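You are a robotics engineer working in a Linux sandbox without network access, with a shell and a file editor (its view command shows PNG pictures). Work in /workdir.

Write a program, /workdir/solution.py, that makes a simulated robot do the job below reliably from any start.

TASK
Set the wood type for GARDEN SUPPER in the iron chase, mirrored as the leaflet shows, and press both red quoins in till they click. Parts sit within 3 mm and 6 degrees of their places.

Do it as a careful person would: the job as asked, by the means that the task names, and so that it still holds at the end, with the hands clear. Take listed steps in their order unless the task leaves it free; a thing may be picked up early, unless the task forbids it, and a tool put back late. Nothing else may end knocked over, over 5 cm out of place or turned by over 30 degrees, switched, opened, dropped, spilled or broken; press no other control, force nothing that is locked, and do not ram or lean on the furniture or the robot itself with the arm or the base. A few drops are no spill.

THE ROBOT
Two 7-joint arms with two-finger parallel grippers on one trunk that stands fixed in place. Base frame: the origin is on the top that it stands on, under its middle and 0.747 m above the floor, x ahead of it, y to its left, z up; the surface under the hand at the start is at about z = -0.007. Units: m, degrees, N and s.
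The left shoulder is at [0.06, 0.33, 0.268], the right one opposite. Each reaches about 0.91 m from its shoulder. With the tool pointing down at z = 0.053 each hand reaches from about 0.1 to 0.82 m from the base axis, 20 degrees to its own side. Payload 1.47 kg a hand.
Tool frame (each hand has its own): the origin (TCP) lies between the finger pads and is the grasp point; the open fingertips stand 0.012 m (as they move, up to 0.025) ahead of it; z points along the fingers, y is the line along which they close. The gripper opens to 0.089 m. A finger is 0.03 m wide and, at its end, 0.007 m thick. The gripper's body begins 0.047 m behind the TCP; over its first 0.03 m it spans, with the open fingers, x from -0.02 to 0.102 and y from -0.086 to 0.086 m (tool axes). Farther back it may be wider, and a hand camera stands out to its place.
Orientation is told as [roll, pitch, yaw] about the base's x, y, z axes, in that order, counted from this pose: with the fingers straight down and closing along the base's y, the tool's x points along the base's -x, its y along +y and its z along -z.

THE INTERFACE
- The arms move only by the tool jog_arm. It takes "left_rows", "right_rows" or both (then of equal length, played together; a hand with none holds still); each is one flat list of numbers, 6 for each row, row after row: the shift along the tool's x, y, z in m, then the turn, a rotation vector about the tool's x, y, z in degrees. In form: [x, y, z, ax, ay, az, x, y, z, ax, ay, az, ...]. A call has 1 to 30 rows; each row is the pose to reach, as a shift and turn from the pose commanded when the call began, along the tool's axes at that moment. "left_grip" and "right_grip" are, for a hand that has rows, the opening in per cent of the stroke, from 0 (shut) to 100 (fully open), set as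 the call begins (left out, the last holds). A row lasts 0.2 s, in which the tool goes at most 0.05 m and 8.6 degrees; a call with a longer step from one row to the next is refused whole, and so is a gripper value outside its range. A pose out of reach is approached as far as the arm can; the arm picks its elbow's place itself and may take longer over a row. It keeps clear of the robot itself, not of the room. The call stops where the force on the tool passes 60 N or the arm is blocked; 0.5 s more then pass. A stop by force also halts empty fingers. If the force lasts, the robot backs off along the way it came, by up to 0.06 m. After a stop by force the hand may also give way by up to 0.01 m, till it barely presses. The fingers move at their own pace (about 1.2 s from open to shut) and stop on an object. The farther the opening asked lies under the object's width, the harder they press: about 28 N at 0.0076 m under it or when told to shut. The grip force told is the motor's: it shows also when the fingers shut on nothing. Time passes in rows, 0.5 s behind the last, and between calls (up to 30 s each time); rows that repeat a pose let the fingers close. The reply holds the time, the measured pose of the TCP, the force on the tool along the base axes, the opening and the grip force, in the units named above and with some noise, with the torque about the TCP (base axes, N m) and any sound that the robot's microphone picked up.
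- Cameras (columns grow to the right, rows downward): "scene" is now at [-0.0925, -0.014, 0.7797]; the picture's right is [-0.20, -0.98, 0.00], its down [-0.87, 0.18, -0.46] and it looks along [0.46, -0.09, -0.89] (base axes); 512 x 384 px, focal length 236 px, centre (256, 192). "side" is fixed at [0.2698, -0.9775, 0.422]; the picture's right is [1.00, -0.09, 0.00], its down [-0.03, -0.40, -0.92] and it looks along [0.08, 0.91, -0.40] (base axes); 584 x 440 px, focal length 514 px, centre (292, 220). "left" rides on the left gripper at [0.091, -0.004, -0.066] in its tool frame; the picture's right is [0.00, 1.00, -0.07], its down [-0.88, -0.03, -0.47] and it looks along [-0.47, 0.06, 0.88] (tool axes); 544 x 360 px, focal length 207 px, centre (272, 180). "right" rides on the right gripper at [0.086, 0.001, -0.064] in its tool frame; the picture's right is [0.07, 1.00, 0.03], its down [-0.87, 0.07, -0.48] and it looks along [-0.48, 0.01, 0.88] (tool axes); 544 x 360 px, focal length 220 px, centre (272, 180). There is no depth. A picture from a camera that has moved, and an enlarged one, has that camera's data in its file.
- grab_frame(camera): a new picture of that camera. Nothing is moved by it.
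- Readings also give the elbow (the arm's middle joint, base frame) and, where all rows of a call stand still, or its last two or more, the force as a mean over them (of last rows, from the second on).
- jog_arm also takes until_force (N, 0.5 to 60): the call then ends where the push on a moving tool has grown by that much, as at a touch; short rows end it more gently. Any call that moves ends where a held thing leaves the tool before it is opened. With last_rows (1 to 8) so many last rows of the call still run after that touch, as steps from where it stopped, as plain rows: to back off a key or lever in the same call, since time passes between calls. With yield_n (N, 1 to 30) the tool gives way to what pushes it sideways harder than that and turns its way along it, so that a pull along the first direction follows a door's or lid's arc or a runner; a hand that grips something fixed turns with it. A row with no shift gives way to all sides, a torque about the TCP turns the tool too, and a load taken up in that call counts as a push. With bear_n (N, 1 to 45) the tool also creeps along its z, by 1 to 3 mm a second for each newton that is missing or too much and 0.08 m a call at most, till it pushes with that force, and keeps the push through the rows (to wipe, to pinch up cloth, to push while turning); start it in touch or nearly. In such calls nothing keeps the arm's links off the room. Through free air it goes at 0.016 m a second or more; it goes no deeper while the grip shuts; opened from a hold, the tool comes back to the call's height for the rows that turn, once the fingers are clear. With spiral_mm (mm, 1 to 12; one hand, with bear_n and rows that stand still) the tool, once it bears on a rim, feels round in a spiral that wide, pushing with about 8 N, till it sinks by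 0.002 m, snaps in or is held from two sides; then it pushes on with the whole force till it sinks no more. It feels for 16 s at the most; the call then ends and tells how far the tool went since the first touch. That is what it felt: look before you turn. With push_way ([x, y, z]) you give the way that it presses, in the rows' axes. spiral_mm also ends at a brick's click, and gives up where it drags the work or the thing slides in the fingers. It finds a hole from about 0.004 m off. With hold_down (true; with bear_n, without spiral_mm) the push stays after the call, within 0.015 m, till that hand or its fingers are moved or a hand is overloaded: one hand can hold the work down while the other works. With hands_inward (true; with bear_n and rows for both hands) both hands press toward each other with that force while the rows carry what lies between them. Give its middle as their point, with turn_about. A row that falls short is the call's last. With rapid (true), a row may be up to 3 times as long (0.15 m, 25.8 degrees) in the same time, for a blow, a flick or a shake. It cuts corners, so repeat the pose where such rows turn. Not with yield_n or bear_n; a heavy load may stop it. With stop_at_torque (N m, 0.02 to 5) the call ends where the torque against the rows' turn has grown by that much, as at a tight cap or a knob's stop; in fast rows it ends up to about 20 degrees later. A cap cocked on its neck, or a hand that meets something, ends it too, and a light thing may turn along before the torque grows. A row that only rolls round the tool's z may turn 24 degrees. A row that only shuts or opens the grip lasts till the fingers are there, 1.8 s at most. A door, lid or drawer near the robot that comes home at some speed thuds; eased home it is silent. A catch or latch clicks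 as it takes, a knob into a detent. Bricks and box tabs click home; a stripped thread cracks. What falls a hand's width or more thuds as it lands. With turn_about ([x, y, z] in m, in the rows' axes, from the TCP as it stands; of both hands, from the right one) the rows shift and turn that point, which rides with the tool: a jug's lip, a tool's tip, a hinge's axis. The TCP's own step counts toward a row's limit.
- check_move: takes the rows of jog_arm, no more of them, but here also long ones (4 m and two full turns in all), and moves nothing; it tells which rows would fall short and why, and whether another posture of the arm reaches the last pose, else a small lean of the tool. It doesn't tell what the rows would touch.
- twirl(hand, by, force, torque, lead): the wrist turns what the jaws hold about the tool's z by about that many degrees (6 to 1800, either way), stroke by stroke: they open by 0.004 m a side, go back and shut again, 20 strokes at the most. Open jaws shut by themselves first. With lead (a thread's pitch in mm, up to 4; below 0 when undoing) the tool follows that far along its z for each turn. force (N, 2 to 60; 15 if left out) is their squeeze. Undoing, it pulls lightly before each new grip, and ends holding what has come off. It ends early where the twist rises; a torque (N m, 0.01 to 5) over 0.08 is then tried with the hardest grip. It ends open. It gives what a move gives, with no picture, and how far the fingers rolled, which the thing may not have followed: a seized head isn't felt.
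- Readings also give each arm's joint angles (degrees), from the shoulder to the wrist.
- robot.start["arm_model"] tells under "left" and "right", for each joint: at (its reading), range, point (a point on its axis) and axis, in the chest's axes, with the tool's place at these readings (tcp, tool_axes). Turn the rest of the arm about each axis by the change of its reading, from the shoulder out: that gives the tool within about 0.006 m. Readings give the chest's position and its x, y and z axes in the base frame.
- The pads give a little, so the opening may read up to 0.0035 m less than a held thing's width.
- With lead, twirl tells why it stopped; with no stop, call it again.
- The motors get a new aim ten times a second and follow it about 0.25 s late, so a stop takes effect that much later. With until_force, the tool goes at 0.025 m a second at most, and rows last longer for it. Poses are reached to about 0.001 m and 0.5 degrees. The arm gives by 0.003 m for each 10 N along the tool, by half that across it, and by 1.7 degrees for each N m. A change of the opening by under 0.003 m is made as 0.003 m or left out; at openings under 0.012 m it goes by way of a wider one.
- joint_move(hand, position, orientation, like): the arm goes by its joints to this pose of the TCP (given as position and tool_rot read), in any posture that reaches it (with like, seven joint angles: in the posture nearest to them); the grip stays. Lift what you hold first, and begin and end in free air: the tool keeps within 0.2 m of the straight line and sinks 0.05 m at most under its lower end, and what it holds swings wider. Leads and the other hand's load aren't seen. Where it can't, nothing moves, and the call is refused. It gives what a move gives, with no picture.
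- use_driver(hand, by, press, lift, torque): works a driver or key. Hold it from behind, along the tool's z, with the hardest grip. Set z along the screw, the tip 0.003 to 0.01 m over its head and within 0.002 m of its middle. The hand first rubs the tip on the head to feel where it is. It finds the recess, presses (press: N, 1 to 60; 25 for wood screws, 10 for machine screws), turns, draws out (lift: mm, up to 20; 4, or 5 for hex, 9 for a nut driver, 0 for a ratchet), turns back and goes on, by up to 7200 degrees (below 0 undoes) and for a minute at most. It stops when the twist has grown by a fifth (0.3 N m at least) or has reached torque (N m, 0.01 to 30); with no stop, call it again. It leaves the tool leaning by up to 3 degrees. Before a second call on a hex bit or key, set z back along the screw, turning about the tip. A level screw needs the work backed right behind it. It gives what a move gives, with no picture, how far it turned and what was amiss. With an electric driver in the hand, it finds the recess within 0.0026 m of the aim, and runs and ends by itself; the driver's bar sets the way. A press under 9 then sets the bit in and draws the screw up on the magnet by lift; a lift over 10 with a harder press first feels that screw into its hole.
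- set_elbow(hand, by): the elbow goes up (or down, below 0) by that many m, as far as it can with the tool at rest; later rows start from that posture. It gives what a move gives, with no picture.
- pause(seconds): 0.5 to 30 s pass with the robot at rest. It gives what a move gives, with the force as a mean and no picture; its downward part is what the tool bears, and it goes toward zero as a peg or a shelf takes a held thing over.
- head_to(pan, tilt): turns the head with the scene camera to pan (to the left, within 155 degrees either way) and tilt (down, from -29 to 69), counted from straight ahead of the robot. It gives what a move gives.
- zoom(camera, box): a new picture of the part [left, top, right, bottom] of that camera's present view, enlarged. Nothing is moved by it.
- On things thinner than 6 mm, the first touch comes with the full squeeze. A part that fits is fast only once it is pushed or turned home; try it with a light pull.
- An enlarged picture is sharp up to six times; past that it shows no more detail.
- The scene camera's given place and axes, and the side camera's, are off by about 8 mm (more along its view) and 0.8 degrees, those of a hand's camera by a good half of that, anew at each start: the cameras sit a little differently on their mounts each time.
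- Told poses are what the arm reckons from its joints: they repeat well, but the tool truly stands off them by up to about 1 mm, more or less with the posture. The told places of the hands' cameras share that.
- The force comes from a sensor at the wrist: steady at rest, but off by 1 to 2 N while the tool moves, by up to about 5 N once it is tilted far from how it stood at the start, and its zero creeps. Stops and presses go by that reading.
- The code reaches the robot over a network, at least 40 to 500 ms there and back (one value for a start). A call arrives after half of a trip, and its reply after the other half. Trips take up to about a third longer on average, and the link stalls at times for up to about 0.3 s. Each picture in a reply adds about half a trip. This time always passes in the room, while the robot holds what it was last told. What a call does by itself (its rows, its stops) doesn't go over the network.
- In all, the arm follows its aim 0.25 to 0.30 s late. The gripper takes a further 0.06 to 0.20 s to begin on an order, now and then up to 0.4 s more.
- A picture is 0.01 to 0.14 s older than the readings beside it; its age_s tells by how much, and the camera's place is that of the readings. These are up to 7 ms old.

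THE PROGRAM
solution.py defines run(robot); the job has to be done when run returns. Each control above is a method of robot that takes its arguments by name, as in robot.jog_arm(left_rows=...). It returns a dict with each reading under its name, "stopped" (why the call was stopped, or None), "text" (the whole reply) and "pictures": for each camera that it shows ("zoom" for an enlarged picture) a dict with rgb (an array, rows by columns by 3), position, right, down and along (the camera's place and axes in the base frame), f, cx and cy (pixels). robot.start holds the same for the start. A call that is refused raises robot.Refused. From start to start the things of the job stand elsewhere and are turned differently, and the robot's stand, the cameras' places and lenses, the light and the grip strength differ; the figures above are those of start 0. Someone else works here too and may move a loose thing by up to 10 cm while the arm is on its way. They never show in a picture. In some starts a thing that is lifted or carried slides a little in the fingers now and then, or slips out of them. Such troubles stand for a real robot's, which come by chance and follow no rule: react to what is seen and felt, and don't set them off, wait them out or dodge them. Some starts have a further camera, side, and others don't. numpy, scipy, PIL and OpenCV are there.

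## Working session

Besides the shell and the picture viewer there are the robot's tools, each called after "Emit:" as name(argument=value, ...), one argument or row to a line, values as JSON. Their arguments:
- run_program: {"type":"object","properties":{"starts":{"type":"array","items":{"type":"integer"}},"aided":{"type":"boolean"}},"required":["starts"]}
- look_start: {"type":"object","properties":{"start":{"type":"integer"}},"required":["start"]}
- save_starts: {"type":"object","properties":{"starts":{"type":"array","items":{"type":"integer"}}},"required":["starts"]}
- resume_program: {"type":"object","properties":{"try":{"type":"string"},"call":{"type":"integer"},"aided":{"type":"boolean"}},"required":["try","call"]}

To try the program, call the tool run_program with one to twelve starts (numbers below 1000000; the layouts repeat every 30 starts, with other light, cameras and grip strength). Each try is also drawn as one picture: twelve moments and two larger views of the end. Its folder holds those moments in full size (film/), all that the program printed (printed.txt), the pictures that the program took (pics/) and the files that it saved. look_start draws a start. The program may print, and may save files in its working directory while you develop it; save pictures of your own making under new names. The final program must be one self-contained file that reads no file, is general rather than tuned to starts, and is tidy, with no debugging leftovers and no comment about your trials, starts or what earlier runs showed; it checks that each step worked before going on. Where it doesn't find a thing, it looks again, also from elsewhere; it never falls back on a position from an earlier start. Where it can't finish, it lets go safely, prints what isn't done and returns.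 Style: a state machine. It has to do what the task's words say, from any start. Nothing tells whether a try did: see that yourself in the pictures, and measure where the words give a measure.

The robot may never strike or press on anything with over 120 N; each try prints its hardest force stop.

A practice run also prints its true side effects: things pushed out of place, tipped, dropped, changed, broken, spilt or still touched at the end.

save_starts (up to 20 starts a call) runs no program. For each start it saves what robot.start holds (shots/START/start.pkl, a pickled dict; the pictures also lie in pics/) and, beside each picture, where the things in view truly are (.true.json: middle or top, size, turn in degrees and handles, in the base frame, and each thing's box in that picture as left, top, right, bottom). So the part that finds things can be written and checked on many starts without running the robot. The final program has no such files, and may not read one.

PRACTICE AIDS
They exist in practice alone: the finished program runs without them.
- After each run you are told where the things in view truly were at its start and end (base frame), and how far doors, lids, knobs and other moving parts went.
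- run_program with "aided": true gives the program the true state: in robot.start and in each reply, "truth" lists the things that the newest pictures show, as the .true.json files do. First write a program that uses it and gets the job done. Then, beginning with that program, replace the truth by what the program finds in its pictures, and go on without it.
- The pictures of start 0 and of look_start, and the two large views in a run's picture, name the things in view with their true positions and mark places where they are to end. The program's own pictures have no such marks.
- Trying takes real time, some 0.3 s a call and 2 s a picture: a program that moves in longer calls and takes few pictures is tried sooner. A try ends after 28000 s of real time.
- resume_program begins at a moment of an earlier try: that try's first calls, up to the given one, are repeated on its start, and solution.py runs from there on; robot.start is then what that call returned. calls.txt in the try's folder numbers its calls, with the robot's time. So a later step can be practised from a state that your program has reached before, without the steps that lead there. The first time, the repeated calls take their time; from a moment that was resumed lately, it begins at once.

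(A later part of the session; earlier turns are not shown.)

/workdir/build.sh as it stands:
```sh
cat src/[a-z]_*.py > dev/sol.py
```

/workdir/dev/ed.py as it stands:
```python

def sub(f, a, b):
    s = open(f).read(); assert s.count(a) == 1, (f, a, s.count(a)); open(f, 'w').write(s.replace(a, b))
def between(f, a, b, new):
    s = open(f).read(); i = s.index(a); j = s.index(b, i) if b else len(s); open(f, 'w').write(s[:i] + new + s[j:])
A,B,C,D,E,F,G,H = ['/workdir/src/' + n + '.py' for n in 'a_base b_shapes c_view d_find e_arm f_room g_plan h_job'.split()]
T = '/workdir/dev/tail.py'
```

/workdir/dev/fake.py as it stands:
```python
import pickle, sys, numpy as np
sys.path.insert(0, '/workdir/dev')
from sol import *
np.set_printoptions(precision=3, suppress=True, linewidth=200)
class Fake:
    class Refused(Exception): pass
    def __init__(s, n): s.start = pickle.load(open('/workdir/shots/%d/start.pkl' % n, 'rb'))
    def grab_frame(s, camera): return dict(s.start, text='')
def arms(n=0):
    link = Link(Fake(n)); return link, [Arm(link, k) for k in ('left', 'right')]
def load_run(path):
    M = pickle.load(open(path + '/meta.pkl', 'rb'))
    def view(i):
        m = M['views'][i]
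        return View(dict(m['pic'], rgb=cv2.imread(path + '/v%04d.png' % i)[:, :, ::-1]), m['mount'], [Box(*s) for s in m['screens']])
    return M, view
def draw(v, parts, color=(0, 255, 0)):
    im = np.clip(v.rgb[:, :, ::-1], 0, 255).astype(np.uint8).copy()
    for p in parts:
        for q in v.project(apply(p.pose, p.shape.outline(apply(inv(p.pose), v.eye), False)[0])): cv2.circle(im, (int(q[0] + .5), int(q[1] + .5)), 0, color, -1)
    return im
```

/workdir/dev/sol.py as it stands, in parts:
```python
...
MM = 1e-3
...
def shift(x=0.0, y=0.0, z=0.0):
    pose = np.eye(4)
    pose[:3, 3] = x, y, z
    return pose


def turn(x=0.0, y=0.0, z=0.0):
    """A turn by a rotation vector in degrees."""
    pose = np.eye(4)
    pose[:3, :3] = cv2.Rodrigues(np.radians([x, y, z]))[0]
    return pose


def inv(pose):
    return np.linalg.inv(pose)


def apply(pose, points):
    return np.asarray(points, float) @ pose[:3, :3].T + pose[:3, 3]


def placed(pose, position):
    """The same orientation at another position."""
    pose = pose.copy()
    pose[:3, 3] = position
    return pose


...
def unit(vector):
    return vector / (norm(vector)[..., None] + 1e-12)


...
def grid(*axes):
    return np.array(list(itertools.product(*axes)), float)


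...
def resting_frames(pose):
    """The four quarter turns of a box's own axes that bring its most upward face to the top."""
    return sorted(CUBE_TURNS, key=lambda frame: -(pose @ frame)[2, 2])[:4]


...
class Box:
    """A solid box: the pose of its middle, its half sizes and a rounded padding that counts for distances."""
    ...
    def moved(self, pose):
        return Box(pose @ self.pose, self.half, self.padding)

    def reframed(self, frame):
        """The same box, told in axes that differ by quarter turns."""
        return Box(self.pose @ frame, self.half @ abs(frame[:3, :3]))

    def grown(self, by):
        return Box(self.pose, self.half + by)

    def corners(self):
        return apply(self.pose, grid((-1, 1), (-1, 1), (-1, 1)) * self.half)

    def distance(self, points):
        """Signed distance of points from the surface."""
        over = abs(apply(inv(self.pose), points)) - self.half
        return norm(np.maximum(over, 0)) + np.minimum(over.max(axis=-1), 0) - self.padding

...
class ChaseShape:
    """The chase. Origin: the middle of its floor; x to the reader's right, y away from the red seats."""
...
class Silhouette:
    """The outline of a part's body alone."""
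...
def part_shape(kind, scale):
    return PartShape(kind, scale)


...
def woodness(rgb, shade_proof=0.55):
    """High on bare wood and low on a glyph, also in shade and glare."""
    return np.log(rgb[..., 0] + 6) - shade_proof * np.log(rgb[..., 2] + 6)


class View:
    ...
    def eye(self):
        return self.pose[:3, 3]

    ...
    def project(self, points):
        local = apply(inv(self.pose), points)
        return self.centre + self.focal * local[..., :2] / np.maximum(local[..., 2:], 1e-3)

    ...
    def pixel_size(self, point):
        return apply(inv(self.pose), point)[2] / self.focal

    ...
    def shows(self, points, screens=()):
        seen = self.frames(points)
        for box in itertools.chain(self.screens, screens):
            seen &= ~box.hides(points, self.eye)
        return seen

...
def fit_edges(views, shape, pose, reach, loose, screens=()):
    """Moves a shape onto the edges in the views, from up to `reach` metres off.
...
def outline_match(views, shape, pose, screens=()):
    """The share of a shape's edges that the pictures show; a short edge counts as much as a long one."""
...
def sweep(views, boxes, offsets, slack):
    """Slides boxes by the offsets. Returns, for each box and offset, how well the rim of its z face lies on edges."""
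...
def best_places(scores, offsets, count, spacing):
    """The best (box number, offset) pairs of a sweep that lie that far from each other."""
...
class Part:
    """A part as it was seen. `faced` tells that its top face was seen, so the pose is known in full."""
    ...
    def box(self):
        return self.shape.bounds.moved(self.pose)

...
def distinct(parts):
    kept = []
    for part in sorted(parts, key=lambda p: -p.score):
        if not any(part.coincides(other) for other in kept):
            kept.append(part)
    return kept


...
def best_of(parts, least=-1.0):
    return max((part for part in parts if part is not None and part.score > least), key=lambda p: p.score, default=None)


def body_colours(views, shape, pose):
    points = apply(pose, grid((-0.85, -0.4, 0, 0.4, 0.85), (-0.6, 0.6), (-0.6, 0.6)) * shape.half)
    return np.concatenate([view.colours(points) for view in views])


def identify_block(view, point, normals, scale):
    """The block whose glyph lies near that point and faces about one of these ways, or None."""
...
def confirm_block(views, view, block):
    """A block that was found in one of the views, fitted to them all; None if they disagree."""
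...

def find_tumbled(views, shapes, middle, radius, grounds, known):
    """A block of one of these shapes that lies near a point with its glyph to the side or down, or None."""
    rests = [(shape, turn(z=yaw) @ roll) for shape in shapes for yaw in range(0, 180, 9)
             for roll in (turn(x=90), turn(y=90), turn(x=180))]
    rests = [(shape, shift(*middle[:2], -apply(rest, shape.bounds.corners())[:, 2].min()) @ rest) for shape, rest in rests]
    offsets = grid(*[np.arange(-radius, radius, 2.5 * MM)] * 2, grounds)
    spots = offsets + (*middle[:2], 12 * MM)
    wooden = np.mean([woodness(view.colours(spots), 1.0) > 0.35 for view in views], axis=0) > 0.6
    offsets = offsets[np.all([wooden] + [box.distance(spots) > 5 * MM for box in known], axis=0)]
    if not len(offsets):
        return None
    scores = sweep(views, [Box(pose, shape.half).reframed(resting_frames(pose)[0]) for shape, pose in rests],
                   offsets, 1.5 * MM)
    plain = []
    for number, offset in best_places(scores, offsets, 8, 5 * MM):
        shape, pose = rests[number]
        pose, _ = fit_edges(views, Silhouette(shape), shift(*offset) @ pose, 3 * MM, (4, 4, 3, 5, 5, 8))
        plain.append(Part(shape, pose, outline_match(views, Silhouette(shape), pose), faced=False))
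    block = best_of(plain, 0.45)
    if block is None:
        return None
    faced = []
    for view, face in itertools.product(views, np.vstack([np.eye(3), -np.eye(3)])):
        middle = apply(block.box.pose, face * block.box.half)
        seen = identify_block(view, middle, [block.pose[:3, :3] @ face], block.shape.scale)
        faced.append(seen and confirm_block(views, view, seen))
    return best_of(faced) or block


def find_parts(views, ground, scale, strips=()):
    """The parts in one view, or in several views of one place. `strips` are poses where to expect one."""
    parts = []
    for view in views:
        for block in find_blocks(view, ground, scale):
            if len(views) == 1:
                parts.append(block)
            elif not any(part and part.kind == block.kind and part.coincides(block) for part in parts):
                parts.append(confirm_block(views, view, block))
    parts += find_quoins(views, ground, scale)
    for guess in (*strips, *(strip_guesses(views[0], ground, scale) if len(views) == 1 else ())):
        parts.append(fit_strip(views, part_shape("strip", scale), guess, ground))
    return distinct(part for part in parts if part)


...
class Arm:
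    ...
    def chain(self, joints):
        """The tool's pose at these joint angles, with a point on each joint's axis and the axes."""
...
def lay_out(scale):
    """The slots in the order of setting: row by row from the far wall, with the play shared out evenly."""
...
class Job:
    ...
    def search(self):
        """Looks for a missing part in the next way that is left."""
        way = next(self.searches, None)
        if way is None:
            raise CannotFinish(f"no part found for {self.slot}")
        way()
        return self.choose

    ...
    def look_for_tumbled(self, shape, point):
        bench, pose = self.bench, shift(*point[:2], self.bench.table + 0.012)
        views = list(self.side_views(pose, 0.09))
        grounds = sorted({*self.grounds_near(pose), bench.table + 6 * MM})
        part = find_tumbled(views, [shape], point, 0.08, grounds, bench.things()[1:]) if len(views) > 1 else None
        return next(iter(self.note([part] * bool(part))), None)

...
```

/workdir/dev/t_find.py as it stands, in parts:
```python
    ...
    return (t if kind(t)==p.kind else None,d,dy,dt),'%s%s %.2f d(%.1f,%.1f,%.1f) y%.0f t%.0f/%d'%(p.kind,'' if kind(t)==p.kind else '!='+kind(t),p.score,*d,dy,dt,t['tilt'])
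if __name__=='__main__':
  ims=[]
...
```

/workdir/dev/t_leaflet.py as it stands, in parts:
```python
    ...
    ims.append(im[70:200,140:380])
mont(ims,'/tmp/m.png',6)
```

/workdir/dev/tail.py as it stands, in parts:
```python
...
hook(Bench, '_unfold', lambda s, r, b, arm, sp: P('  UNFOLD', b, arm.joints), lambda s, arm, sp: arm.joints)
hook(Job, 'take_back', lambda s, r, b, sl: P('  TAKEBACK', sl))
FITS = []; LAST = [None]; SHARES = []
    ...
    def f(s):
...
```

```bash
cd /workdir && for d in runs/018_* runs/020_* runs/022_*; do echo "$d refused $(grep -c 'swing refused' $d/printed.txt) nogo $(grep -c NOGO $d/printed.txt) short $(grep -c SHORT $d/printed.txt) slips $(grep -c 'left the tool' $d/printed.txt) unfold $(grep -c UNFOLD $d/printed.txt)"; done; grep -h 'swing refused' runs/02[02]_*/printed.txt | cut -c1-125 | awk '!s[$4 $5 $6]++' | head -20; python3 -c "
import sys; sys.path.insert(0,'dev')
from fake import *
l,A=arms(0); print(A[0].limits.T, A[1].limits.T); print(A[0].chain(np.array([0,0,0,90,0,90,0.]))[1])"; sed -n 1,75p src/b_shapes.py | cut -c1-150 | grep -v '^    "[A-Za-z]*": ' 
```

```text
runs/018_start0 refused 0 nogo 6 short 0 slips 4 unfold 0
runs/018_start1 refused 0 nogo 28 short 0 slips 1 unfold 0
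runs/020_start13 refused 0 nogo 26 short 66 slips 1 unfold 0
runs/020_start15 refused 0 nogo 0 short 0 slips 0 unfold 0
runs/020_start16 refused 0 nogo 1 short 0 slips 0 unfold 0
runs/020_start2 refused 0 nogo 3 short 0 slips 0 unfold 0
runs/020_start27 refused 0 nogo 1 short 0 slips 0 unfold 0
runs/020_start5 refused 0 nogo 5 short 0 slips 2 unfold 0
runs/022_start10 refused 23 nogo 86 short 0 slips 0 unfold 0
runs/022_start14 refused 0 nogo 2 short 0 slips 3 unfold 0
runs/022_start18 refused 2 nogo 9 short 25 slips 0 unfold 0
runs/022_start25 refused 4 nogo 2 short 0 slips 1 unfold 0
runs/022_start4 refused 0 nogo 1 short 2 slips 2 unfold 1
runs/022_start6 refused 4 nogo 0 short 1 slips 2 unfold 0
80|175   swing refused [ 46.4 -51.5  25.1 167.5  41.5  79.2  45.9] [ 134.3   -8.9  -25.   153.9   -7.5   34.1 -163.8] [ 46.4 
82|186   swing refused [  33.4  -20.3   -2.2  153.2   -0.9   47.1 -163.3] [ 134.3   -8.9  -25.   153.9   -7.5   34.1 -163.8] 
84|190   swing refused [  -0.2  -23.1    0.   149.9    0.2   53.3 -163.9] [ 134.3   -8.9  -25.   153.9   -7.5   34.1 -163.8] 
124|288   swing refused [ 45.7 -50.9  24.9 167.2  41.2  79.5  45.1] [ 133.5   -8.   -25.   153.1   -5.4   34.9 -167.4] [ 45.7
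126|299   swing refused [  32.4  -20.2   -1.1  153.1   -0.4   47.1 -166.9] [ 133.5   -8.   -25.   153.1   -5.4   34.9 -167.4]
128|301   swing refused [   1.8  -23.    -1.7  149.9   -0.9   53.2 -166.7] [ 133.5   -8.   -25.   153.1   -5.4   34.9 -167.4]
215|522   swing refused [  61.9  -15.5    2.6  167.1   39.7   65.2 -155. ] [  5.6  30.    0.  106.2 -17.   86.3 163.3] [  61.
863|1800   swing refused [ 40.6 -19.8  50.  164.1 147.3  -2.4  65.2] [ 31.3 -20.2   0.  153.1   0.   47.1  85.5] [ 40.6 -19.8
865|1802   swing refused [ -2.7  -7.6  90.  146.2 130.2  -9.4  77. ] [  0.  -23.    0.  149.9   0.   53.2 126.8] [ -2.7  -7.6
286|614   swing refused [ 41.3 -13.1   0.2 163.   67.9  23.6  69.9] [  51.4   52.5   25.    79.5   -4.   110.1 -160.8] [ 41.3
618|1423   swing refused [-16.2 -39.7   0.3 122.8   0.1  96.9 -15.9] [ 31.2 -73.9  50.  162.3  18.6  93.5 105. ] [-16.2 -39.7
620|1428   swing refused [ 30.6 -20.2   0.7 153.1   0.1  47.1 105. ] [ 31.2 -73.9  50.  162.3  18.6  93.5 105. ] [ 30.6 -20.2
622|1431   swing refused [ -0.8 -23.    0.6 149.8   0.4  53.2 104.5] [ 31.2 -73.9  50.  162.3  18.6  93.5 105. ] [ -0.8 -23. 
234|433   swing refused [ 24.3   8.9  -1.3 132.6  49.7  38.7  68.9] [ -13.2   -1.6    0.   157.5   91.7   56.  -151.9] [ 24.3
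1100|2042   swing refused [  42.6  -23.8   -1.4  154.2   -0.7   49.6 -138.2] [ 81.1 -24.4   0.  165.4 -84.3  35.6  32.7] [  4
[[-175. -116. -175.   -3. -175.  -95. -175.]
 [ 175.  118.  175.  181.  175.  178.  175.]] [[-175. -116. -175.   -3. -175.  -95. -175.]
 [ 175.  118.  175.  181.  175.  178.  175.]]
[[0.06  0.33  0.268]
 [0.06  0.33  0.268]
 [0.06  0.33  0.561]
 [0.112 0.33  0.561]
 [0.455 0.33  0.638]
 [0.455 0.33  0.638]
 [0.531 0.33  0.541]]


# ---------------------------------------------------------------- the shapes of the job, at nominal size

INNER = np.array([71.0, 71.15]) * MM    # half sizes of the chase's opening
WALL = 14 * MM
WALL_HEIGHT = 10 * MM                   # over the chase's floor
FLOOR = 9 * MM                          # the chase's floor over the table
SEAT = np.array([35.0, -61.8]) * MM     # middle of the right-hand red seat
SEAT_HALF = np.array([25.0, 8.0]) * MM
RELIEF = 2.4 * MM                       # height of a glyph over its block
STRIPE_HALF = np.array([18.0, 2.55]) * MM   # the bright stripe on top of a quoin
LEAFLET_LEAN = 30                       # degrees back from upright

LETTER_WIDTHS = {"G": 24.0, "A": 25.0, "R": 23.0, "D": 23.5, "E": 20.0, "N": 24.5, "S": 22.2, "U": 26.0, "P": 24.4}
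SIZES = {**{letter: (width, 30.0, 20.9) for letter, width in LETTER_WIDTHS.items()},
         "leaf": (55.0, 20.0, 20.9), "daisy": (30.0, 20.0, 20.9),
         "strip": (140.0, 14.0, 12.0), "quoin": (50.0, 18.3, 21.0)}

# Outlines of the mirrored glyphs, seen from above, in tenths of a millimetre; holes follow a semicolon.
GLYPHS = {
         "37,129 5,136 -37,133 -64,126 -81,117 -82,114 -82,53 -80,51 -63,51 -60,86 -48,95 -31,102 -16,105 "
         "0,105 18,100 30,92 42,73 49,49 53,3 50,-47 43,-69 36,-83 21,-100 3,-108 -23,-106 -36,-102 -37,-38 "
         "-36,-36 -24,-35 -12,-30 -11,-8 -102,-7 -108,-9 -107,-30 -89,-36 -88,-118 -57,-128 -15,-135",
         "44,-135 103,-135 112,-134 113,-112 97,-106 94,-101 28,124 24,135 -23,135 -27,127 -96,-106 -113,-112 "
         "-113,-132 -111,-135; -11,-16 -1,23 13,66 18,68 23,59 43,-14 32,-17 -9,-19",
         " 80,-104 80,86 80,106 102,112 102,135 -7,135 -38,126 -56,112 -67,92 -71,67 -71,44 -65,15 -55,-2 "
         "-39,-17 -39,-21 -81,-106 -102,-111 -102,-135; -12,12 -18,22 -23,53 -20,85 -15,96 -6,102 6,105 27,105"
         " 30,100 30,8 27,6 9,5 -3,7",
         "-37,130 -59,119 -72,109 -85,93 -94,77 -103,43 -105,-7 -104,-34 -98,-61 -89,-86 -73,-109 -63,-118; "
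         "-23,-98 -34,-85 -43,-66 -47,-30 -47,23 -44,48 -36,76 -24,93 -11,99 9,105 23,105 25,100 24,-95 "
         "23,-101 18,-104 -9,-103",
         "-76,135 -77,63 -74,58 -58,58 -51,98 -49,100 -30,103 9,103 13,101 14,22 12,18 -16,17 -29,21 -31,43 "
         "-34,46 -52,47 -51,37 -51,-33 -50,-42 -43,-45 -32,-43 -29,-18 -26,-14 -1,-13 13,-14 14,-100 11,-105 "
         "-40,-105 -62,-101 -63,-98 -69,-55 -73,-53 -88,-54 -86,-108 -85,-135",
         "106,-110 96,-110 86,-108 84,-82 85,103 87,107 110,111 110,126 109,135 35,135 -47,-5 -56,-13 -58,-1 "
         "-58,105 -55,107 -31,111 -30,133 -32,135 -110,135 -108,111 -88,107 -85,102 -85,-105 -83,-135",
         "-38,-93 -45,-77 -45,-57 -36,-45 -13,-32 29,-19 57,-6 77,8 90,28 96,50 95,80 91,94 82,107 69,120 "
         "40,132 22,135 -34,135 -78,127 -81,125 -81,60 -79,57 -54,59 -46,95 -32,102 -19,106 5,107 21,105 34,99"
         " 43,87 44,75 40,64 33,56 12,45 -19,37 -52,24 -73,10 -84,-2 -93,-16 -98,-35 -98,-66 -93,-86 -83,-103 "
         "-73,-114 -59,-122 -38,-130",
         "115,134 21,134 3,133 4,112 30,107 32,103 32,-46 29,-66 21,-83 7,-95 -10,-99 -33,-97 -48,-88 -59,-73 "
         "-63,-55 -64,105 -61,107 -34,111 -34,132 -40,134 -117,134 -117,111 -95,107 -92,103 -91,-61 -83,-92 "
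         "-61,-119",
         "-41,132 -60,127 -81,117 -95,105 -105,87 -109,65 -108,30 -102,8 -96,-1 -77,-18 -55,-28 -32,-33 9,-33 "
         "12,-35 13,-104 8,-107 -26,-111 -28,-132 -25,-135; -27,5 -37,18 -42,40 -41,76 -36,89 -26,99 -11,105 "
         "9,105 11,103 13,71 13,2 9,-2 -13,-1",
            "-163,-79 -153,-76 -135,-65 -116,-46 -103,-26 -95,-7 -80,-6 -60,-7 -53,-9 -79,-41 -91,-61 -92,-75 "
            "-86,-79 -78,-78 -61,-70 -40,-50 -24,-28 -15,-6 13,-6 15,-7 29,-36 49,-59 69,-75 86,-80 92,-73 90,-59"
            " 79,-40 53,-9 60,-7 83,-6 95,-7 109,-37 134,-64 151,-76 164,-79 169,-77 172,-71 169,-58 160,-42 "
            "132,-8 141,-6 170,-6 175,-7 186,-33 207,-59 228,-75 246,-80 252,-73 249,-58 238,-39 210,-7 246,-5 "
            "248,-3 248,4 245,6 215,7 212,9 241,42 250,62 251,74 246,79 234,77 211,62 187,35 174,6 136,7 134,10 "
            "161,43 171,64 171,74 168,78 163,79 153,76 135,65 116,46 103,26 95,7 80,6 60,7 53,9 79,41 91,61 92,75"
            " 86,79 78,78 61,70 40,50 24,28 15,6 -13,6 -15,7 -29,36 -49,59 -69,75 -86,80 -92,73 -90,59 -79,40 "
            "-53,9 -60,7 -83,6 -95,7 -109,37 -134,64 -151,76 -164,79 -169,77 -172,71 -169,58 -160,42 -132,8 "
            "-141,6 -170,6 -175,7 -186,33 -207,59 -228,75 -246,80 -252,73 -249,58 -238,39 -210,7 -246,5 -248,3 "
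            "-248,-4 -245,-6 -215,-7 -212,-9 -241,-42 -250,-62 -251,-74",
             "85,-8 90,-2 89,5 78,13 49,16 70,35 75,49 70,56 58,56 31,43 35,71 33,81 28,86 21,85 13,78 0,53 -13,78"
             " -22,86 -31,85 -36,72 -31,43 -58,56 -70,56 -75,49 -70,35 -49,16 -75,13 -85,8 -90,2 -89,-5 -78,-13 "
             "-49,-16 -70,-35 -75,-49 -70,-56 -58,-56 -31,-43 -35,-71 -33,-82 -28,-86",
}

PLAIN, INK, FLANK, RED = range(4)  # what lies on the left of an edge: anything, a glyph's top, its side, red paint
```

```bash
cd /workdir && sed -n 76,228p src/b_shapes.py | grep -v '^\s*$' | head -125; sed -n 85,131p src/a_base.py | grep -v '^\s*$'
```

```text
def line_points(start, end, spacing, inset=0.0, tone=PLAIN):
    """Points along an edge, with its direction and tone at each."""
    start, end = np.asarray(start, float), np.asarray(end, float)
    length = norm(end - start) - 2 * inset
    count = max(1, round(length / spacing))
    way = unit(end - start)
    points = start + way * (inset + (np.arange(count)[:, None] + 0.5) * length / count)
    return points, np.tile(way, (count, 1)), np.full(count, tone)
def rectangle(middle, half, z):
    """The sides of a level rectangle, anticlockwise from the near one."""
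    corners = [(*(np.asarray(middle) + half * sign), z) for sign in ((-1, -1), (1, -1), (1, 1), (-1, 1))]
    return [(np.array(corners[i]), np.array(corners[(i + 1) % 4])) for i in range(4)]
def join_lines(lines):
    """An outline: points, directions, tones and the number of the edge that each point is on."""
    numbers = [np.full(len(line[0]), i) for i, line in enumerate(lines)]
    return [np.concatenate(column) for column in (*zip(*lines), numbers)]
class ChaseShape:
    """The chase. Origin: the middle of its floor; x to the reader's right, y away from the red seats."""
    def __init__(self, scale):
        self.scale = scale
        self.inner, self.outer = INNER * scale, (INNER + WALL) * scale
        self.height, self.floor = WALL_HEIGHT * scale, FLOOR * scale
        (ix, iy), (ox, oy) = self.inner, self.outer
        self.bounds = Box.between((-ox, -oy, -self.floor), (ox, oy, self.height))
        self.plate = Box.between((-ox, -oy, -self.floor), (ox, oy, 0))
        self.walls = [Box.between((*low, -self.floor), (*high, self.height)) for low, high in (
            ((-ox, -oy), (-ix, oy)), ((ix, -oy), (ox, oy)), ((-ox, -oy), (ox, -iy)), ((-ox, iy), (ox, oy)))]
    def outline(self, eye, coarse):
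        """Edges seen from the eye; the coarse ones are the seats and the rim of the bright floor."""
        sides = []
        for sign in (-1, 1):
            sides += rectangle(SEAT * (sign, 1) * self.scale, SEAT_HALF * self.scale, 0)[1:]
        for foot, top in zip(rectangle((0, 0), self.inner, 0), rectangle((0, 0), self.inner, self.height)):
            wall_seen = np.cross(foot[1] - foot[0], eye - foot[0])[2] > 0
            sides += [foot] * int(wall_seen) + [top] * int(not (wall_seen and coarse))
        if not coarse:
            sides += rectangle((0, 0), self.outer, self.height)
        outline = join_lines([line_points(a, b, 3 * MM, 1.5 * MM) for a, b in sides])
        hidden = np.any([wall.grown(-0.05 * MM).hides(outline[0], eye) for wall in self.walls], axis=0)
        return [column[~hidden] for column in outline]
class PartShape:
    """A block, strip or quoin. Origin: the middle of its body; the axes are the chase's once it is set."""
    def __init__(self, kind, scale):
        self.kind, self.scale = kind, scale
        self.half = np.array(SIZES[kind]) * scale * MM / 2
        self.radius = {"quoin": 1.8, "strip": 0.4}.get(kind, 0.8) * MM
        self.relief = RELIEF * scale * (kind in GLYPHS)
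        self.bounds = Box.between(-self.half, self.half + (0, 0, self.relief))
        self.reversible = kind not in LETTER_WIDTHS
        if kind in GLYPHS:
            self._build_glyph()
    def _build_glyph(self):
        loops = [np.array([pair.split(",") for pair in loop.split()], int) for loop in GLYPHS[self.kind].split(";")]
        self.ink_map = cv2.fillPoly(np.zeros((601, 601), np.uint8), [(loop + 300).astype(np.int32) for loop in loops], 1)
        lines = []
        for loop in loops:
            corners = np.c_[loop * self.scale * MM / 10, np.zeros(len(loop))]
            sides = [line_points(a, b, 0.8 * MM, tone=INK) for a, b in zip(corners, np.roll(corners, -1, axis=0))]
            lines.append(join_lines(sides)[:3])
        self.glyph = join_lines(lines)
    def inked(self, points):
        cells = np.clip(np.round(points[..., :2] * 10 / (self.scale * MM)) + 300, 0, 600).astype(int)
        return self.ink_map[cells[..., 1], cells[..., 0]] > 0
    def face_seen(self, points, slopes):
        """Whether rays through points over the glyph, with these slopes, meet the glyph, or the wood round it."""
        ink = np.any([self.inked(points[..., :2] + slopes * self.relief * k) for k in (0, 0.33, 0.67, 1)], axis=0)
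        wood = (abs(points[..., :2] + slopes * self.relief) < self.half[:2] - 0.3 * MM).all(axis=-1)
        return ink, wood & ~ink
    def outline(self, eye, coarse):
        """Edges seen from the eye; of a block that shows its face, the coarse ones are the glyph's."""
        lines = self.body_lines(eye)
        from_above = unit(eye - (0, 0, self.half[2]))[2] > 0.25
        if self.kind == "quoin" and from_above and not coarse:
            stripe = rectangle((0, 0), STRIPE_HALF * self.scale, self.half[2])
            lines += [line_points(b, a, 1.5 * MM, 0.5 * MM, RED) for a, b in stripe]
        body = join_lines(lines)
        if not (self.relief and from_above):
            return body
        glyph = self._glyph_outline(eye)
        if coarse:
            return glyph
        slopes = (body[0] - eye)[:, :2] / (eye - body[0])[:, 2:]
        over = body[0][:, :2] - slopes * (self.half[2] + self.relief - body[0][:, 2:])
        free = ~self.face_seen(over, slopes)[0]
        body[3] += glyph[3].max() + 1
        return [np.concatenate([a, b[free]]) for a, b in zip(glyph, body)]
    def body_lines(self, eye):
        lines = []
        for k, a, b in itertools.product(range(3), (-1, 1), (-1, 1)):
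            axis, one, other = np.roll(np.eye(3), -k, axis=0) * [[1], [a], [b]]
            faces_seen = sum(eye @ face > self.half @ abs(face) for face in (one, other))
            if faces_seen == 0 or (faces_seen == 2 and self.kind != "strip"):
                continue
            middle, out = (one + other) * (self.half - self.radius), unit(one + other)
            if faces_seen == 1:
                axis = axis * np.sign(np.cross(axis, eye - middle) @ out)
                out = unit(np.cross(axis, eye - middle))
            middle, reach = middle + out * self.radius, axis * self.half[k]
            lines.append(line_points(middle - reach, middle + reach, np.clip(self.half[k] / 10, 1.2 * MM, 3 * MM),
                                     self.radius + 0.7 * MM, RED if self.kind == "quoin" else PLAIN))
        return lines
    def _glyph_outline(self, eye):
        points, ways, tones, numbers = self.glyph
        slopes = (points - eye)[:, :2] / (eye[2] - self.half[2])
        out = ways[:, 1::-1] * (1, -1)
        at_foot = (out * slopes).sum(axis=1) < 0
        beside = points[:, :2] + out * 0.5 * MM - slopes * self.relief * at_foot[:, None]
        clear = self.face_seen(beside, slopes)[1]
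        points = np.c_[points[:, :2], self.half[2] + self.relief * ~at_foot]
        return [column[clear] for column in (points, ways, np.where(at_foot, FLANK, tones), numbers)]
class LeafletShape:
    """The leaflet, about A3 in size. Origin: the middle of its foot; x up the face, z toward the reader."""
    half = np.array([0.1485, 0.21, 0.0])
    bounds = Box.between((0, -half[1], -0.06), (2 * half[0], half[1], 0))
    def outline(self, eye, coarse):
        return join_lines([line_points(a, b, 10 * MM) for a, b in rectangle((self.half[0], 0), self.half[:2], 0)])
class Silhouette:
    """The outline of a part's body alone."""
    def __init__(self, shape):
        self.shape = shape
    def outline(self, eye, coarse):
        return join_lines(self.shape.body_lines(eye))
@lru_cache(maxsize=None)
def part_shape(kind, scale):
    return PartShape(kind, scale)
    return norm(a[:2, 3] - b[:2, 3])
def resting_frames(pose):
    """The four quarter turns of a box's own axes that bring its most upward face to the top."""
    return sorted(CUBE_TURNS, key=lambda frame: -(pose @ frame)[2, 2])[:4]
CUBE_TURNS = [np.round(turn(*vector)) for vector in Rotation.create_group("O").as_rotvec(degrees=True)]
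class Box:
    """A solid box: the pose of its middle, its half sizes and a rounded padding that counts for distances."""
    def __init__(self, pose, half, padding=0.0):
        self.pose, self.half, self.padding = pose, np.asarray(half, float), padding
    @classmethod
    def between(cls, low, high, padding=0.0):
        low, high = np.asarray(low, float), np.asarray(high, float)
        return cls(shift(*(low + high) / 2), abs(high - low) / 2, padding)
    def moved(self, pose):
        return Box(pose @ self.pose, self.half, self.padding)
    def reframed(self, frame):
        """The same box, told in axes that differ by quarter turns."""
        return Box(self.pose @ frame, self.half @ abs(frame[:3, :3]))
    def grown(self, by):
        return Box(self.pose, self.half + by)
    def corners(self):
        return apply(self.pose, grid((-1, 1), (-1, 1), (-1, 1)) * self.half)
    def distance(self, points):
        """Signed distance of points from the surface."""
        over = abs(apply(inv(self.pose), points)) - self.half
        return norm(np.maximum(over, 0)) + np.minimum(over.max(axis=-1), 0) - self.padding
    def hides(self, points, eye):
        back = inv(self.pose)
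        points = apply(back, points)
        way = apply(back, eye) - points + 1e-12
        a, b = (-self.half - points) / way, (self.half - points) / way
        enter, leave = np.minimum(a, b).max(axis=1), np.maximum(a, b).min(axis=1)
        return (enter < leave) & (leave > 0) & (enter < 1)
```

```bash
cd /workdir && cat > dev/tumb.py <<'E'
import sys,glob,re; sys.path.insert(0,'/workdir/dev')
from fake import *
def cases(pattern='/workdir/runs/0[12][0-9]_*'):
    out=[]
    for d in sorted(glob.glob(pattern)):
        try: M,view=load_run(d)
        except Exception: continue
        L=[l for l in open(d+'/printed.txt').read().splitlines() if re.match(r'\d+\|',l) and not re.search('NOGO|swing|REFUSED|SHORT|HEARD',l)]
        for i,l in enumerate(L):
            m=re.match(r'(\d+)\|\d+ +tumbled \[(.*?)\] (.*)',l)
            if not m: continue
            n=int(m[1]); p=int(L[i-1].split('|')[0]); ids=[k for k in M['views'] if p<k<=n]
            pt=np.array(m[2].split(),float)[:2]/1e3
            kind=m[3].split()[0]
            if kind=='None':
                nx=[x for x in L[i:]+L[:i][::-1] if ' LOOK ' in x]; kind=nx[0].split()[2]
            out.append(dict(d=d,n=n,ids=ids,pt=pt,kind=kind,res=m[3],M=M,view=view))
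    return out
if __name__=='__main__':
    C=cases(); print(len(C))
    for i,c in enumerate(C):
        if c['res']!='None': print(i,c['d'][-11:].replace('start',''),c['n'],len(c['ids']),re.sub(r' yaw\S+| y-?\d+|err\[.*?\]','',c['res']),end=' | ')
    print([i for i,c in enumerate(C) if c['res']=='None'])
E
python3 dev/tumb.py
```

```text
92
0 020_13 308 4 daisy 0.88 [190  53   5] tilt90  T90 | 1 020_13 396 2 daisy 0.84 [161  40   5] tilt1  T0 | 2 /020_5 461 4 P 0.95 [292 256  12] tilt180 UNFACED  T180 | 3 /020_5 490 4 P 0.79 [441 300  14] tilt90  T90 | 4 021_10 80 3 N 0.86 [ -8 143   3] tilt1  T0 | 5 021_10 104 3 N 0.83 [ -8 143   3] tilt1  T0 | 6 021_10 128 3 N 0.87 [ -8 143   3] tilt0  T0 | 7 021_28 92 4 E 0.60 [168 184   6] tilt83 UNFACED | 8 /021_4 110 4 E 0.75 [289 -58  12] tilt62  T61 | 9 022_10 80 3 N 0.86 [ -7 143   3] tilt0  T0 | 10 022_10 104 3 N 0.86 [ -8 143   3] tilt0  T0 | 11 022_10 124 3 N 0.85 [ -8 143   3] tilt1  T0 | 12 022_10 148 3 N 0.80 [ -8 143   2] tilt1  T0 | 13 022_10 168 3 N 0.85 [ -8 143   3] tilt0  T0 | 14 022_10 188 3 N 0.84 [ -8 143   3] tilt0  T0 | 15 022_10 208 3 N 0.86 [ -7 143   4] tilt0  T0 | 16 022_10 806 4 U 0.83 [247  54  15] tilt90  T90 | 17 022_10 834 4 U 0.75 [180 -33   6] tilt92  T90 | 18 022_10 853 4 U 0.74 [181 -33   5] tilt91  T90 | 19 022_14 128 4 N 0.81 [381 129  10] tilt90  T90 | 20 022_14 237 4 R 0.74 [378  92   8] tilt96 UNFACED  T180 | 21 022_14 396 4 leaf 0.58 [379 -45  36] tilt173 UNFACED | 22 022_14 619 4 leaf 0.78 [285  -1  30] tilt90  T90 | 23 022_14 633 4 leaf 0.77 [285  -1  30] tilt90  T90 | 24 022_14 765 4 R 0.64 [377  92   8] tilt90 UNFACED  T180 | 25 022_14 794 4 R 0.72 [400 162   8] tilt86 UNFACED | 26 022_14 824 4 R 0.90 [400 160   7] tilt90 UNFACED  T90 | 27 022_14 845 4 R 0.92 [400 161   7] tilt90 UNFACED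  T90 | 28 022_14 866 4 R 0.93 [400 160   7] tilt90 UNFACED  T90 | 29 022_14 895 4 R 0.91 [401 162   7] tilt90 UNFACED  T90 | 30 022_14 924 4 R 0.90 [401 161   7] tilt90 UNFACED  T90 | 31 022_14 953 4 R 0.90 [401 161   7] tilt90 UNFACED  T90 | 32 022_14 982 4 R 0.91 [400 161   7] tilt90 UNFACED  T90 | 33 022_14 1011 4 R 0.92 [400 161   7] tilt90 UNFACED  T90 | 34 022_14 1040 4 R 0.88 [400 161   7] tilt90 UNFACED  T90 | 35 022_14 1069 4 R 0.92 [400 161   7] tilt91 UNFACED  T90 | 36 022_14 1098 4 R 0.91 [400 161   7] tilt90 UNFACED  T90 | 37 022_14 1127 4 R 0.87 [400 162   7] tilt90 UNFACED  T90 | 38 022_14 1156 4 R 0.91 [400 161   7] tilt90 UNFACED  T90 | 39 022_14 1185 4 R 0.89 [400 162   7] tilt90 UNFACED  T90 | 40 022_14 1214 4 R 0.92 [400 161   7] tilt91 UNFACED  T90 | 41 022_14 1243 4 R 0.89 [400 161   7] tilt90 UNFACED  T90 | 42 022_14 1272 4 R 0.90 [400 162   7] tilt90 UNFACED  T90 | 43 022_14 1301 4 R 0.90 [400 161   7] tilt90 UNFACED  T90 | 44 022_14 1330 4 R 0.89 [401 162   7] tilt90 UNFACED  T90 | 45 022_14 1359 4 R 0.90 [400 161   7] tilt90 UNFACED  T90 | 46 022_14 1388 4 R 0.91 [400 161   7] tilt90 UNFACED  T90 | 47 022_14 1417 4 R 0.87 [400 161   7] tilt90 UNFACED  T90 | 48 022_14 1446 4 R 0.91 [400 161   7] tilt90 UNFACED  T90 | 49 022_14 1475 4 R 0.89 [400 161   7] tilt91 UNFACED  T90 | 50 022_14 1504 4 R 0.90 [401 161   7] tilt90 UNFACED  T90 | 51 022_14 1533 4 R 0.92 [400 161   7] tilt91 UNFACED  T90 | 52 022_14 1562 4 R 0.90 [401 161   7] tilt90 UNFACED  T90 | 53 022_14 1591 4 R 0.90 [400 161   7] tilt90 UNFACED  T90 | 54 022_14 1620 4 R 0.86 [400 161   7] tilt90 UNFACED  T90 | 55 022_14 1649 4 R 0.87 [400 160   7] tilt90 UNFACED  T90 | 56 022_14 1678 4 R 0.91 [400 161   7] tilt90 UNFACED  T90 | 57 022_18 153 4 D 0.75 [292 -65  18] tilt89  T90 | 58 022_18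 278 4 G 0.82 [278 -75  22] tilt90  T90 | 59 022_25 178 4 R 0.79 [ 264 -175   14] tilt91  T90 | 60 022_25 498 4 leaf 0.76 [ 185 -580    8] tilt87  T84 | 61 022_25 526 4 leaf 0.58 [ 473 -387    3] tilt95 UNFACED | 64 022_25 655 4 leaf 0.58 [231  32  13] tilt180 UNFACED | 67 022_25 685 4 leaf 0.49 [ 526 -273   22] tilt90 UNFACED | 69 022_25 707 4 leaf 0.49 [ 192 -315    4] tilt92 UNFACED | 70 022_25 721 4 leaf 0.55 [202  24   3] tilt98 UNFACED | 73 022_25 759 4 leaf 0.56 [ 433 -388   11] tilt94 UNFACED  T90 | 75 022_25 785 3 leaf 0.48 [ 170 -432   23] tilt83 UNFACED | 79 022_25 839 4 leaf 0.46 [ 457 -625   21] tilt88 UNFACED | 83 /022_4 110 4 E 0.53 [280 -63  10] tilt173 UNFACED  T59 | 84 /022_4 228 4 A 0.92 [76 -3  3] tilt179 UNFACED | 85 /022_4 266 4 A 0.85 [161 -24   5] tilt90  T90 | 87 /022_6 208 4 R 0.99 [465  47   7] tilt91 UNFACED | 88 /022_6 227 4 R 0.92 [465  48   7] tilt90 UNFACED | 89 /022_6 259 4 R 0.97 [440 231  15] tilt180 UNFACED | 90 /022_6 288 4 R 0.91 [440 371  14] tilt89 UNFACED | 91 /022_6 378 4 G 0.81 [337  42  15] tilt1  T0 | [62, 63, 65, 66, 68, 71, 72, 74, 76, 77, 78, 80, 81, 82, 86]
```

```bash
cd /workdir && cat > dev/tshow.py <<'E'
from tumb import *
def tile(v,p,centre,size=150,r=.04):
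    im=draw(v,[Part(Sil(p.shape),p.pose,1)]) if p else draw(v,[])
    if p:
        q=v.project(apply(p.pose,[(0,0,p.shape.half[2]),(0,0,p.shape.half[2]+.012)])).astype(int); cv2.line(im,tuple(q[0]),tuple(q[1]),(255,0,255),1)
    c=v.project(centre); k=size/2/(r/v.pixel_size(centre))
    return cv2.warpAffine(im,np.array([[k,0,size/2-k*c[0]],[0,k,size/2-k*c[1]]]),(size,size))
class Sil(Silhouette):
    kind='x'
def sheet(rows,name,per=2):
    R=[np.hstack(t+[0*t[0]]*(4-len(t))) for t in rows]; R+=[0*R[0]]*(-len(R)%per)
    cv2.imwrite(name,np.vstack([np.hstack(R[i:i+per]) for i in range(0,len(R),per)]))
def label(t,s): cv2.putText(t[0],s,(2,12),0,.42,(255,255,255),1); return t
if __name__=='__main__':
    C=cases(); rows=[]
    for i in map(int,sys.argv[1:]):
        c=C[i]; m=re.search(r'\[(.*?)\]',c['res']); ctr=np.array(m[1].split(),float)/1e3 if m else np.r_[c['pt'],.01]
        rows.append(label([tile(c['view'](k),None,ctr,r=.04 if m else .1) for k in c['ids']],str(i)))
    sheet(rows,'/tmp/m.png')
E
cd dev && python3 tshow.py 7 20 21 25 61 83 86 87 64 70
```

```text
(no output)
```

View /tmp/m.png

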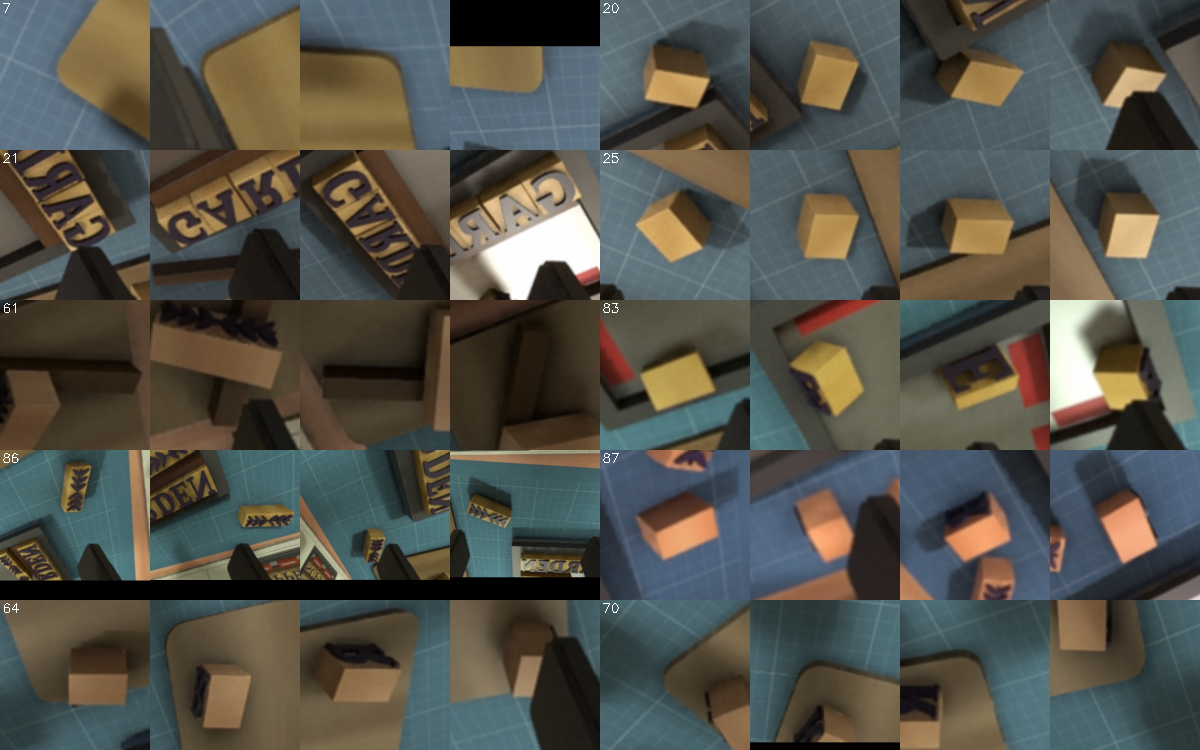

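```bash
cd /workdir && cp -r src src_022 && cat > /tmp/e.py <<'E'
import sys; sys.path.insert(0,'/workdir/dev')
from ed import *
between(D,'def find_tumbled(','def find_parts(','''def fit_tumbled(views, shape, poses, offsets, count, spacing, screens):
    """Blocks fitted by their outlines alone, from the best places to which these poses can be slid; the best first."""
    scores = sweep(views, [Box(pose, shape.half).reframed(resting_frames(pose)[0]) for pose in poses], offsets, 1.5 * MM)
    places = (best_places(scores, offsets, count, spacing) if spacing else
              [(number, offsets[scores[number].argmax()]) for number in np.argsort(-scores.max(axis=1))[:count]])
    return distinct(fit_body(views, shape, shift(*offset) @ poses[number], screens) for number, offset in places)


def fit_body(views, shape, pose, screens):
    pose, _ = fit_edges(views, Silhouette(shape), pose, 3 * MM, (4, 4, 4, 8, 8, 8), screens)
    return Part(shape, pose, outline_match(views, Silhouette(shape), pose, screens), faced=False)


def ink_share(views, shape, pose, screens):
    """How much of a block's face looks like a glyph and not like bare wood; None if no view shows that face."""
    wood = np.percentile(woodness(body_colours(views, shape, pose), 1.0), 60)
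    points = apply(pose, grid(*[np.linspace(-0.75, 0.75, 9)] * 2, [1]) * shape.half)
    colours = [view.colours(points)[view.shows(points, screens)] for view in views
               if unit(apply(inv(pose), view.eye) - (0, 0, shape.half[2]))[2] > 0.2]
    return np.mean(woodness(np.vstack(colours), 1.0) < wood - 0.45) if sum(map(len, colours)) > 25 else None


def find_tumbled(views, shape, middle, radius, grounds, known):
    """A block of that shape that lies or leans on any face near a point, and is none of the known boxes; or None."""
    rolls = (turn(x=90), turn(y=90), turn(x=180))
    rests = [shift(*middle[:2], -apply(roll, shape.bounds.corners())[:, 2].min()) @ turn(z=yaw) @ roll
             for yaw in range(0, 180, 9) for roll in rolls]
    offsets = grid(*[np.arange(-radius, radius, 2.5 * MM)] * 2, grounds)
    spots = offsets + (*middle[:2], 12 * MM)
    wooden = np.mean([woodness(view.colours(spots), 1.0) > 0.35 for view in views], axis=0) > 0.4
    offsets = offsets[np.all([wooden] + [box.distance(spots) > 5 * MM for box in known], axis=0)]
    if not len(offsets):
        return None
    screens = [box.grown(-0.5 * MM) for box in known if box.distance(spots).min() < 0.03]
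    blocks = fit_tumbled(views, shape, rests, offsets, 10, 8 * MM, screens)
    leans = [turn(x=angle) for angle in (-40, -20, 0, 20, 40)] + [turn(y=angle) for angle in (-40, -20, 20, 40)]
    for block in blocks[:3]:
        poses = [placed(turn(z=yaw) @ lean @ roll, block.pose[:3, 3])
                 for yaw, lean, roll in itertools.product(range(0, 180, 10), leans, rolls)]
        blocks += fit_tumbled(views, shape, poses, grid(*[np.arange(-10, 11, 2) * MM] * 3), 10, 0, screens)
        if best_of(blocks, 0.8):
            break
    block = best_of((block for block in blocks if all(box.distance(block.pose[:3, 3]) > 5 * MM for box in screens)), 0.3)
    if block is None:
        return None
    long_axis = np.eye(3)[shape.half.argmax()]
    faces = [fit_body(views, shape, block.pose @ turn(*long_axis * angle), screens) for angle in (0, 90, 180, 270)]
    shares = [ink_share(views, shape, face.pose, screens) for face in faces]
    block = faces[np.argmax([0.15 * face.score if share is None else share for face, share in zip(faces, shares)])]
    block.info = shares, [f.score for f in faces]
    seen = [(view, identify_block(view, apply(block.pose, (0, 0, shape.half[2])), [block.pose[:3, 2]], shape.scale))
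            for view in views]
    return best_of(confirm_block(views, view, one) for view, one in seen if one) or block


''')
sub(H,'find_tumbled(views, [shape],','find_tumbled(views, shape,')
E
python3 /tmp/e.py; sh build.sh
cat > dev/trun.py <<'E'
from tshow import *
import time
from multiprocessing import Pool
C=cases()
def one(i):
    c=C[i]; M=c['M']; V=[c['view'](k) for k in c['ids']]; cs=ChaseShape(M['scale']); t=time.time()
    txt=open(c['d']+'/printed.txt').read().split('\n%d|'%c['n'])[0]; n=len(re.findall(r'  leave ',txt))-len(re.findall('TAKEBACK',txt))
    known=[b.moved(M['chase']) for b in cs.walls+[s.shape.bounds.moved(s.pose) for s in lay_out(M['scale'])[:n]]]
    near=cs.bounds.moved(M['chase']).distance(np.r_[c['pt'],M['table']])<.06
    g=[M['table'],M['table']+.006,M['table']+.014]+[M['chase'][2,3]+.022]*int(near)
    p=find_tumbled(V,part_shape(c['kind'],M['scale']),c['pt'],.08,g,known)
    s='%d %s -> '%(i,re.sub(r' yaw\S+| y-?\d+|err\[.*?\]|UNFACED','',c['res']))
    if p: s+='%s %.2f %s t%.0f %s'%(p.kind,p.score,(p.pose[:3,3]*1e3).round().astype(int),np.degrees(np.arccos(p.pose[2,2])),' '.join('%s/%.2f'%('-' if a is None else '%.2f'%a,b) for a,b in zip(*p.info)) if hasattr(p,'info') else 'F')
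    return s+' %.0fs'%(time.time()-t),label([tile(v,p,p.pose[:3,3] if p else np.r_[c['pt'],.01],r=.04 if p else .1) for v in V],str(i))
if __name__=='__main__':
    R=Pool(2).map(one,list(map(int,sys.argv[1:])))
    for s,_ in R: print(re.sub(' +',' ',s))
    sheet([r[1] for r in R],'/tmp/m.png')
E
cd dev && OMP_NUM_THREADS=1 python3 trun.py 0 2 3 7 8 16 17 19 20 21 22 24 25 26 57 58 59 60 61 62 63 67 69 73 75 79 83 84 86 87 90
```

```text
0 daisy 0.88 [190 53 5] tilt90 T90 -> daisy 0.88 [190 53 5] t90 F 6s
2 P 0.95 [292 256 12] tilt180 T180 -> P 0.96 [292 256 12] t180 -/0.96 0.00/0.65 0.00/0.96 0.00/0.65 6s
3 P 0.79 [441 300 14] tilt90 T90 -> P 0.79 [441 300 14] t90 F 13s
7 E 0.60 [168 184 6] tilt83 -> E 0.81 [ 43 184 7] t0 F 7s
8 E 0.75 [289 -58 12] tilt62 T61 -> E 0.75 [289 -58 12] t62 F 6s
16 U 0.83 [247 54 15] tilt90 T90 -> U 0.83 [247 54 15] t90 F 7s
17 U 0.75 [180 -33 6] tilt92 T90 -> U 0.75 [180 -33 6] t92 F 6s
19 N 0.81 [381 129 10] tilt90 T90 -> N 0.81 [381 129 10] t90 F 6s
20 R 0.74 [378 92 8] tilt96 T180 -> R 0.98 [378 92 8] t180 -/0.98 0.00/0.76 0.00/0.98 0.00/0.76 5s
21 leaf 0.58 [379 -45 36] tilt173 -> leaf 0.61 [375 3 37] t10 0.00/0.58 -/0.61 0.00/0.58 0.32/0.61 13s
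22 leaf 0.78 [285 -1 30] tilt90 T90 -> leaf 0.78 [285 -1 30] t90 F 7s
24 R 0.64 [377 92 8] tilt90 T180 -> R 0.99 [377 92 8] t180 -/0.99 0.00/0.66 0.00/0.99 0.00/0.66 6s
25 R 0.72 [400 162 8] tilt86 -> R 0.99 [400 162 8] t180 -/0.99 0.00/0.71 0.00/0.99 0.00/0.71 6s
26 R 0.90 [400 160 7] tilt90 T90 -> R 0.90 [400 160 7] t90 0.62/0.90 -/0.70 0.00/0.90 0.00/0.70 6s
57 D 0.75 [292 -65 18] tilt89 T90 -> D 0.75 [292 -65 18] t89 F 6s
58 G 0.82 [278 -75 22] tilt90 T90 -> G 0.82 [278 -75 22] t90 F 7s
59 R 0.79 [ 264 -175 14] tilt91 T90 -> R 0.79 [ 264 -175 14] t91 F 7s
60 leaf 0.76 [ 185 -580 8] tilt87 T84 -> leaf 0.76 [ 185 -580 8] t87 F 14s
61 leaf 0.58 [ 473 -387 3] tilt95 -> leaf 0.80 [ 436 -384 18] t92 F 10s
62 None -> leaf 0.55 [ 325 -121 35] t2 0.00/0.57 -/0.55 0.00/0.57 0.32/0.55 12s
63 None -> leaf 0.57 [ 317 -204 21] t175 -/0.57 0.00/0.57 0.01/0.57 0.00/0.57 13s
67 leaf 0.49 [ 526 -273 22] tilt90 -> E 0.86 [ 502 -242 5] t1 F 14s
69 leaf 0.49 [ 192 -315 4] tilt92 -> leaf 0.50 [ 155 -325 11] t125 -/0.50 0.00/0.51 0.00/0.50 0.00/0.51 5s
73 leaf 0.56 [ 433 -388 11] tilt94 T90 -> leaf 0.87 [ 431 -386 18] t90 0.00/0.87 -/0.80 0.48/0.87 0.00/0.80 6s
75 leaf 0.48 [ 170 -432 23] tilt83 -> leaf 0.39 [ 169 -449 32] t96 0.00/0.42 0.09/0.39 0.00/0.42 -/0.39 8s
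79 leaf 0.46 [ 457 -625 21] tilt88 -> leaf 0.48 [ 430 -471 2] t140 -/0.48 0.00/0.46 0.04/0.48 0.00/0.46 12s
83 E 0.53 [280 -63 10] tilt173 T59 -> E 0.76 [280 -63 12] t61 -/0.76 0.02/0.76 0.00/0.76 0.66/0.76 12s
84 A 0.92 [76 -3 3] tilt179 -> A 0.92 [76 -3 3] t179 -/0.92 0.00/0.55 0.00/0.92 0.00/0.55 5s
86 None -> leaf 0.74 [451 113 1] t1 F 7s
87 R 0.99 [465 47 7] tilt91 -> R 0.99 [465 47 7] t89 0.00/0.99 -/0.72 0.75/0.99 0.00/0.72 6s
90 R 0.91 [440 371 14] tilt89 -> R 0.91 [440 371 14] t89 0.54/0.91 -/0.84 0.00/0.91 0.00/0.84 6s
```

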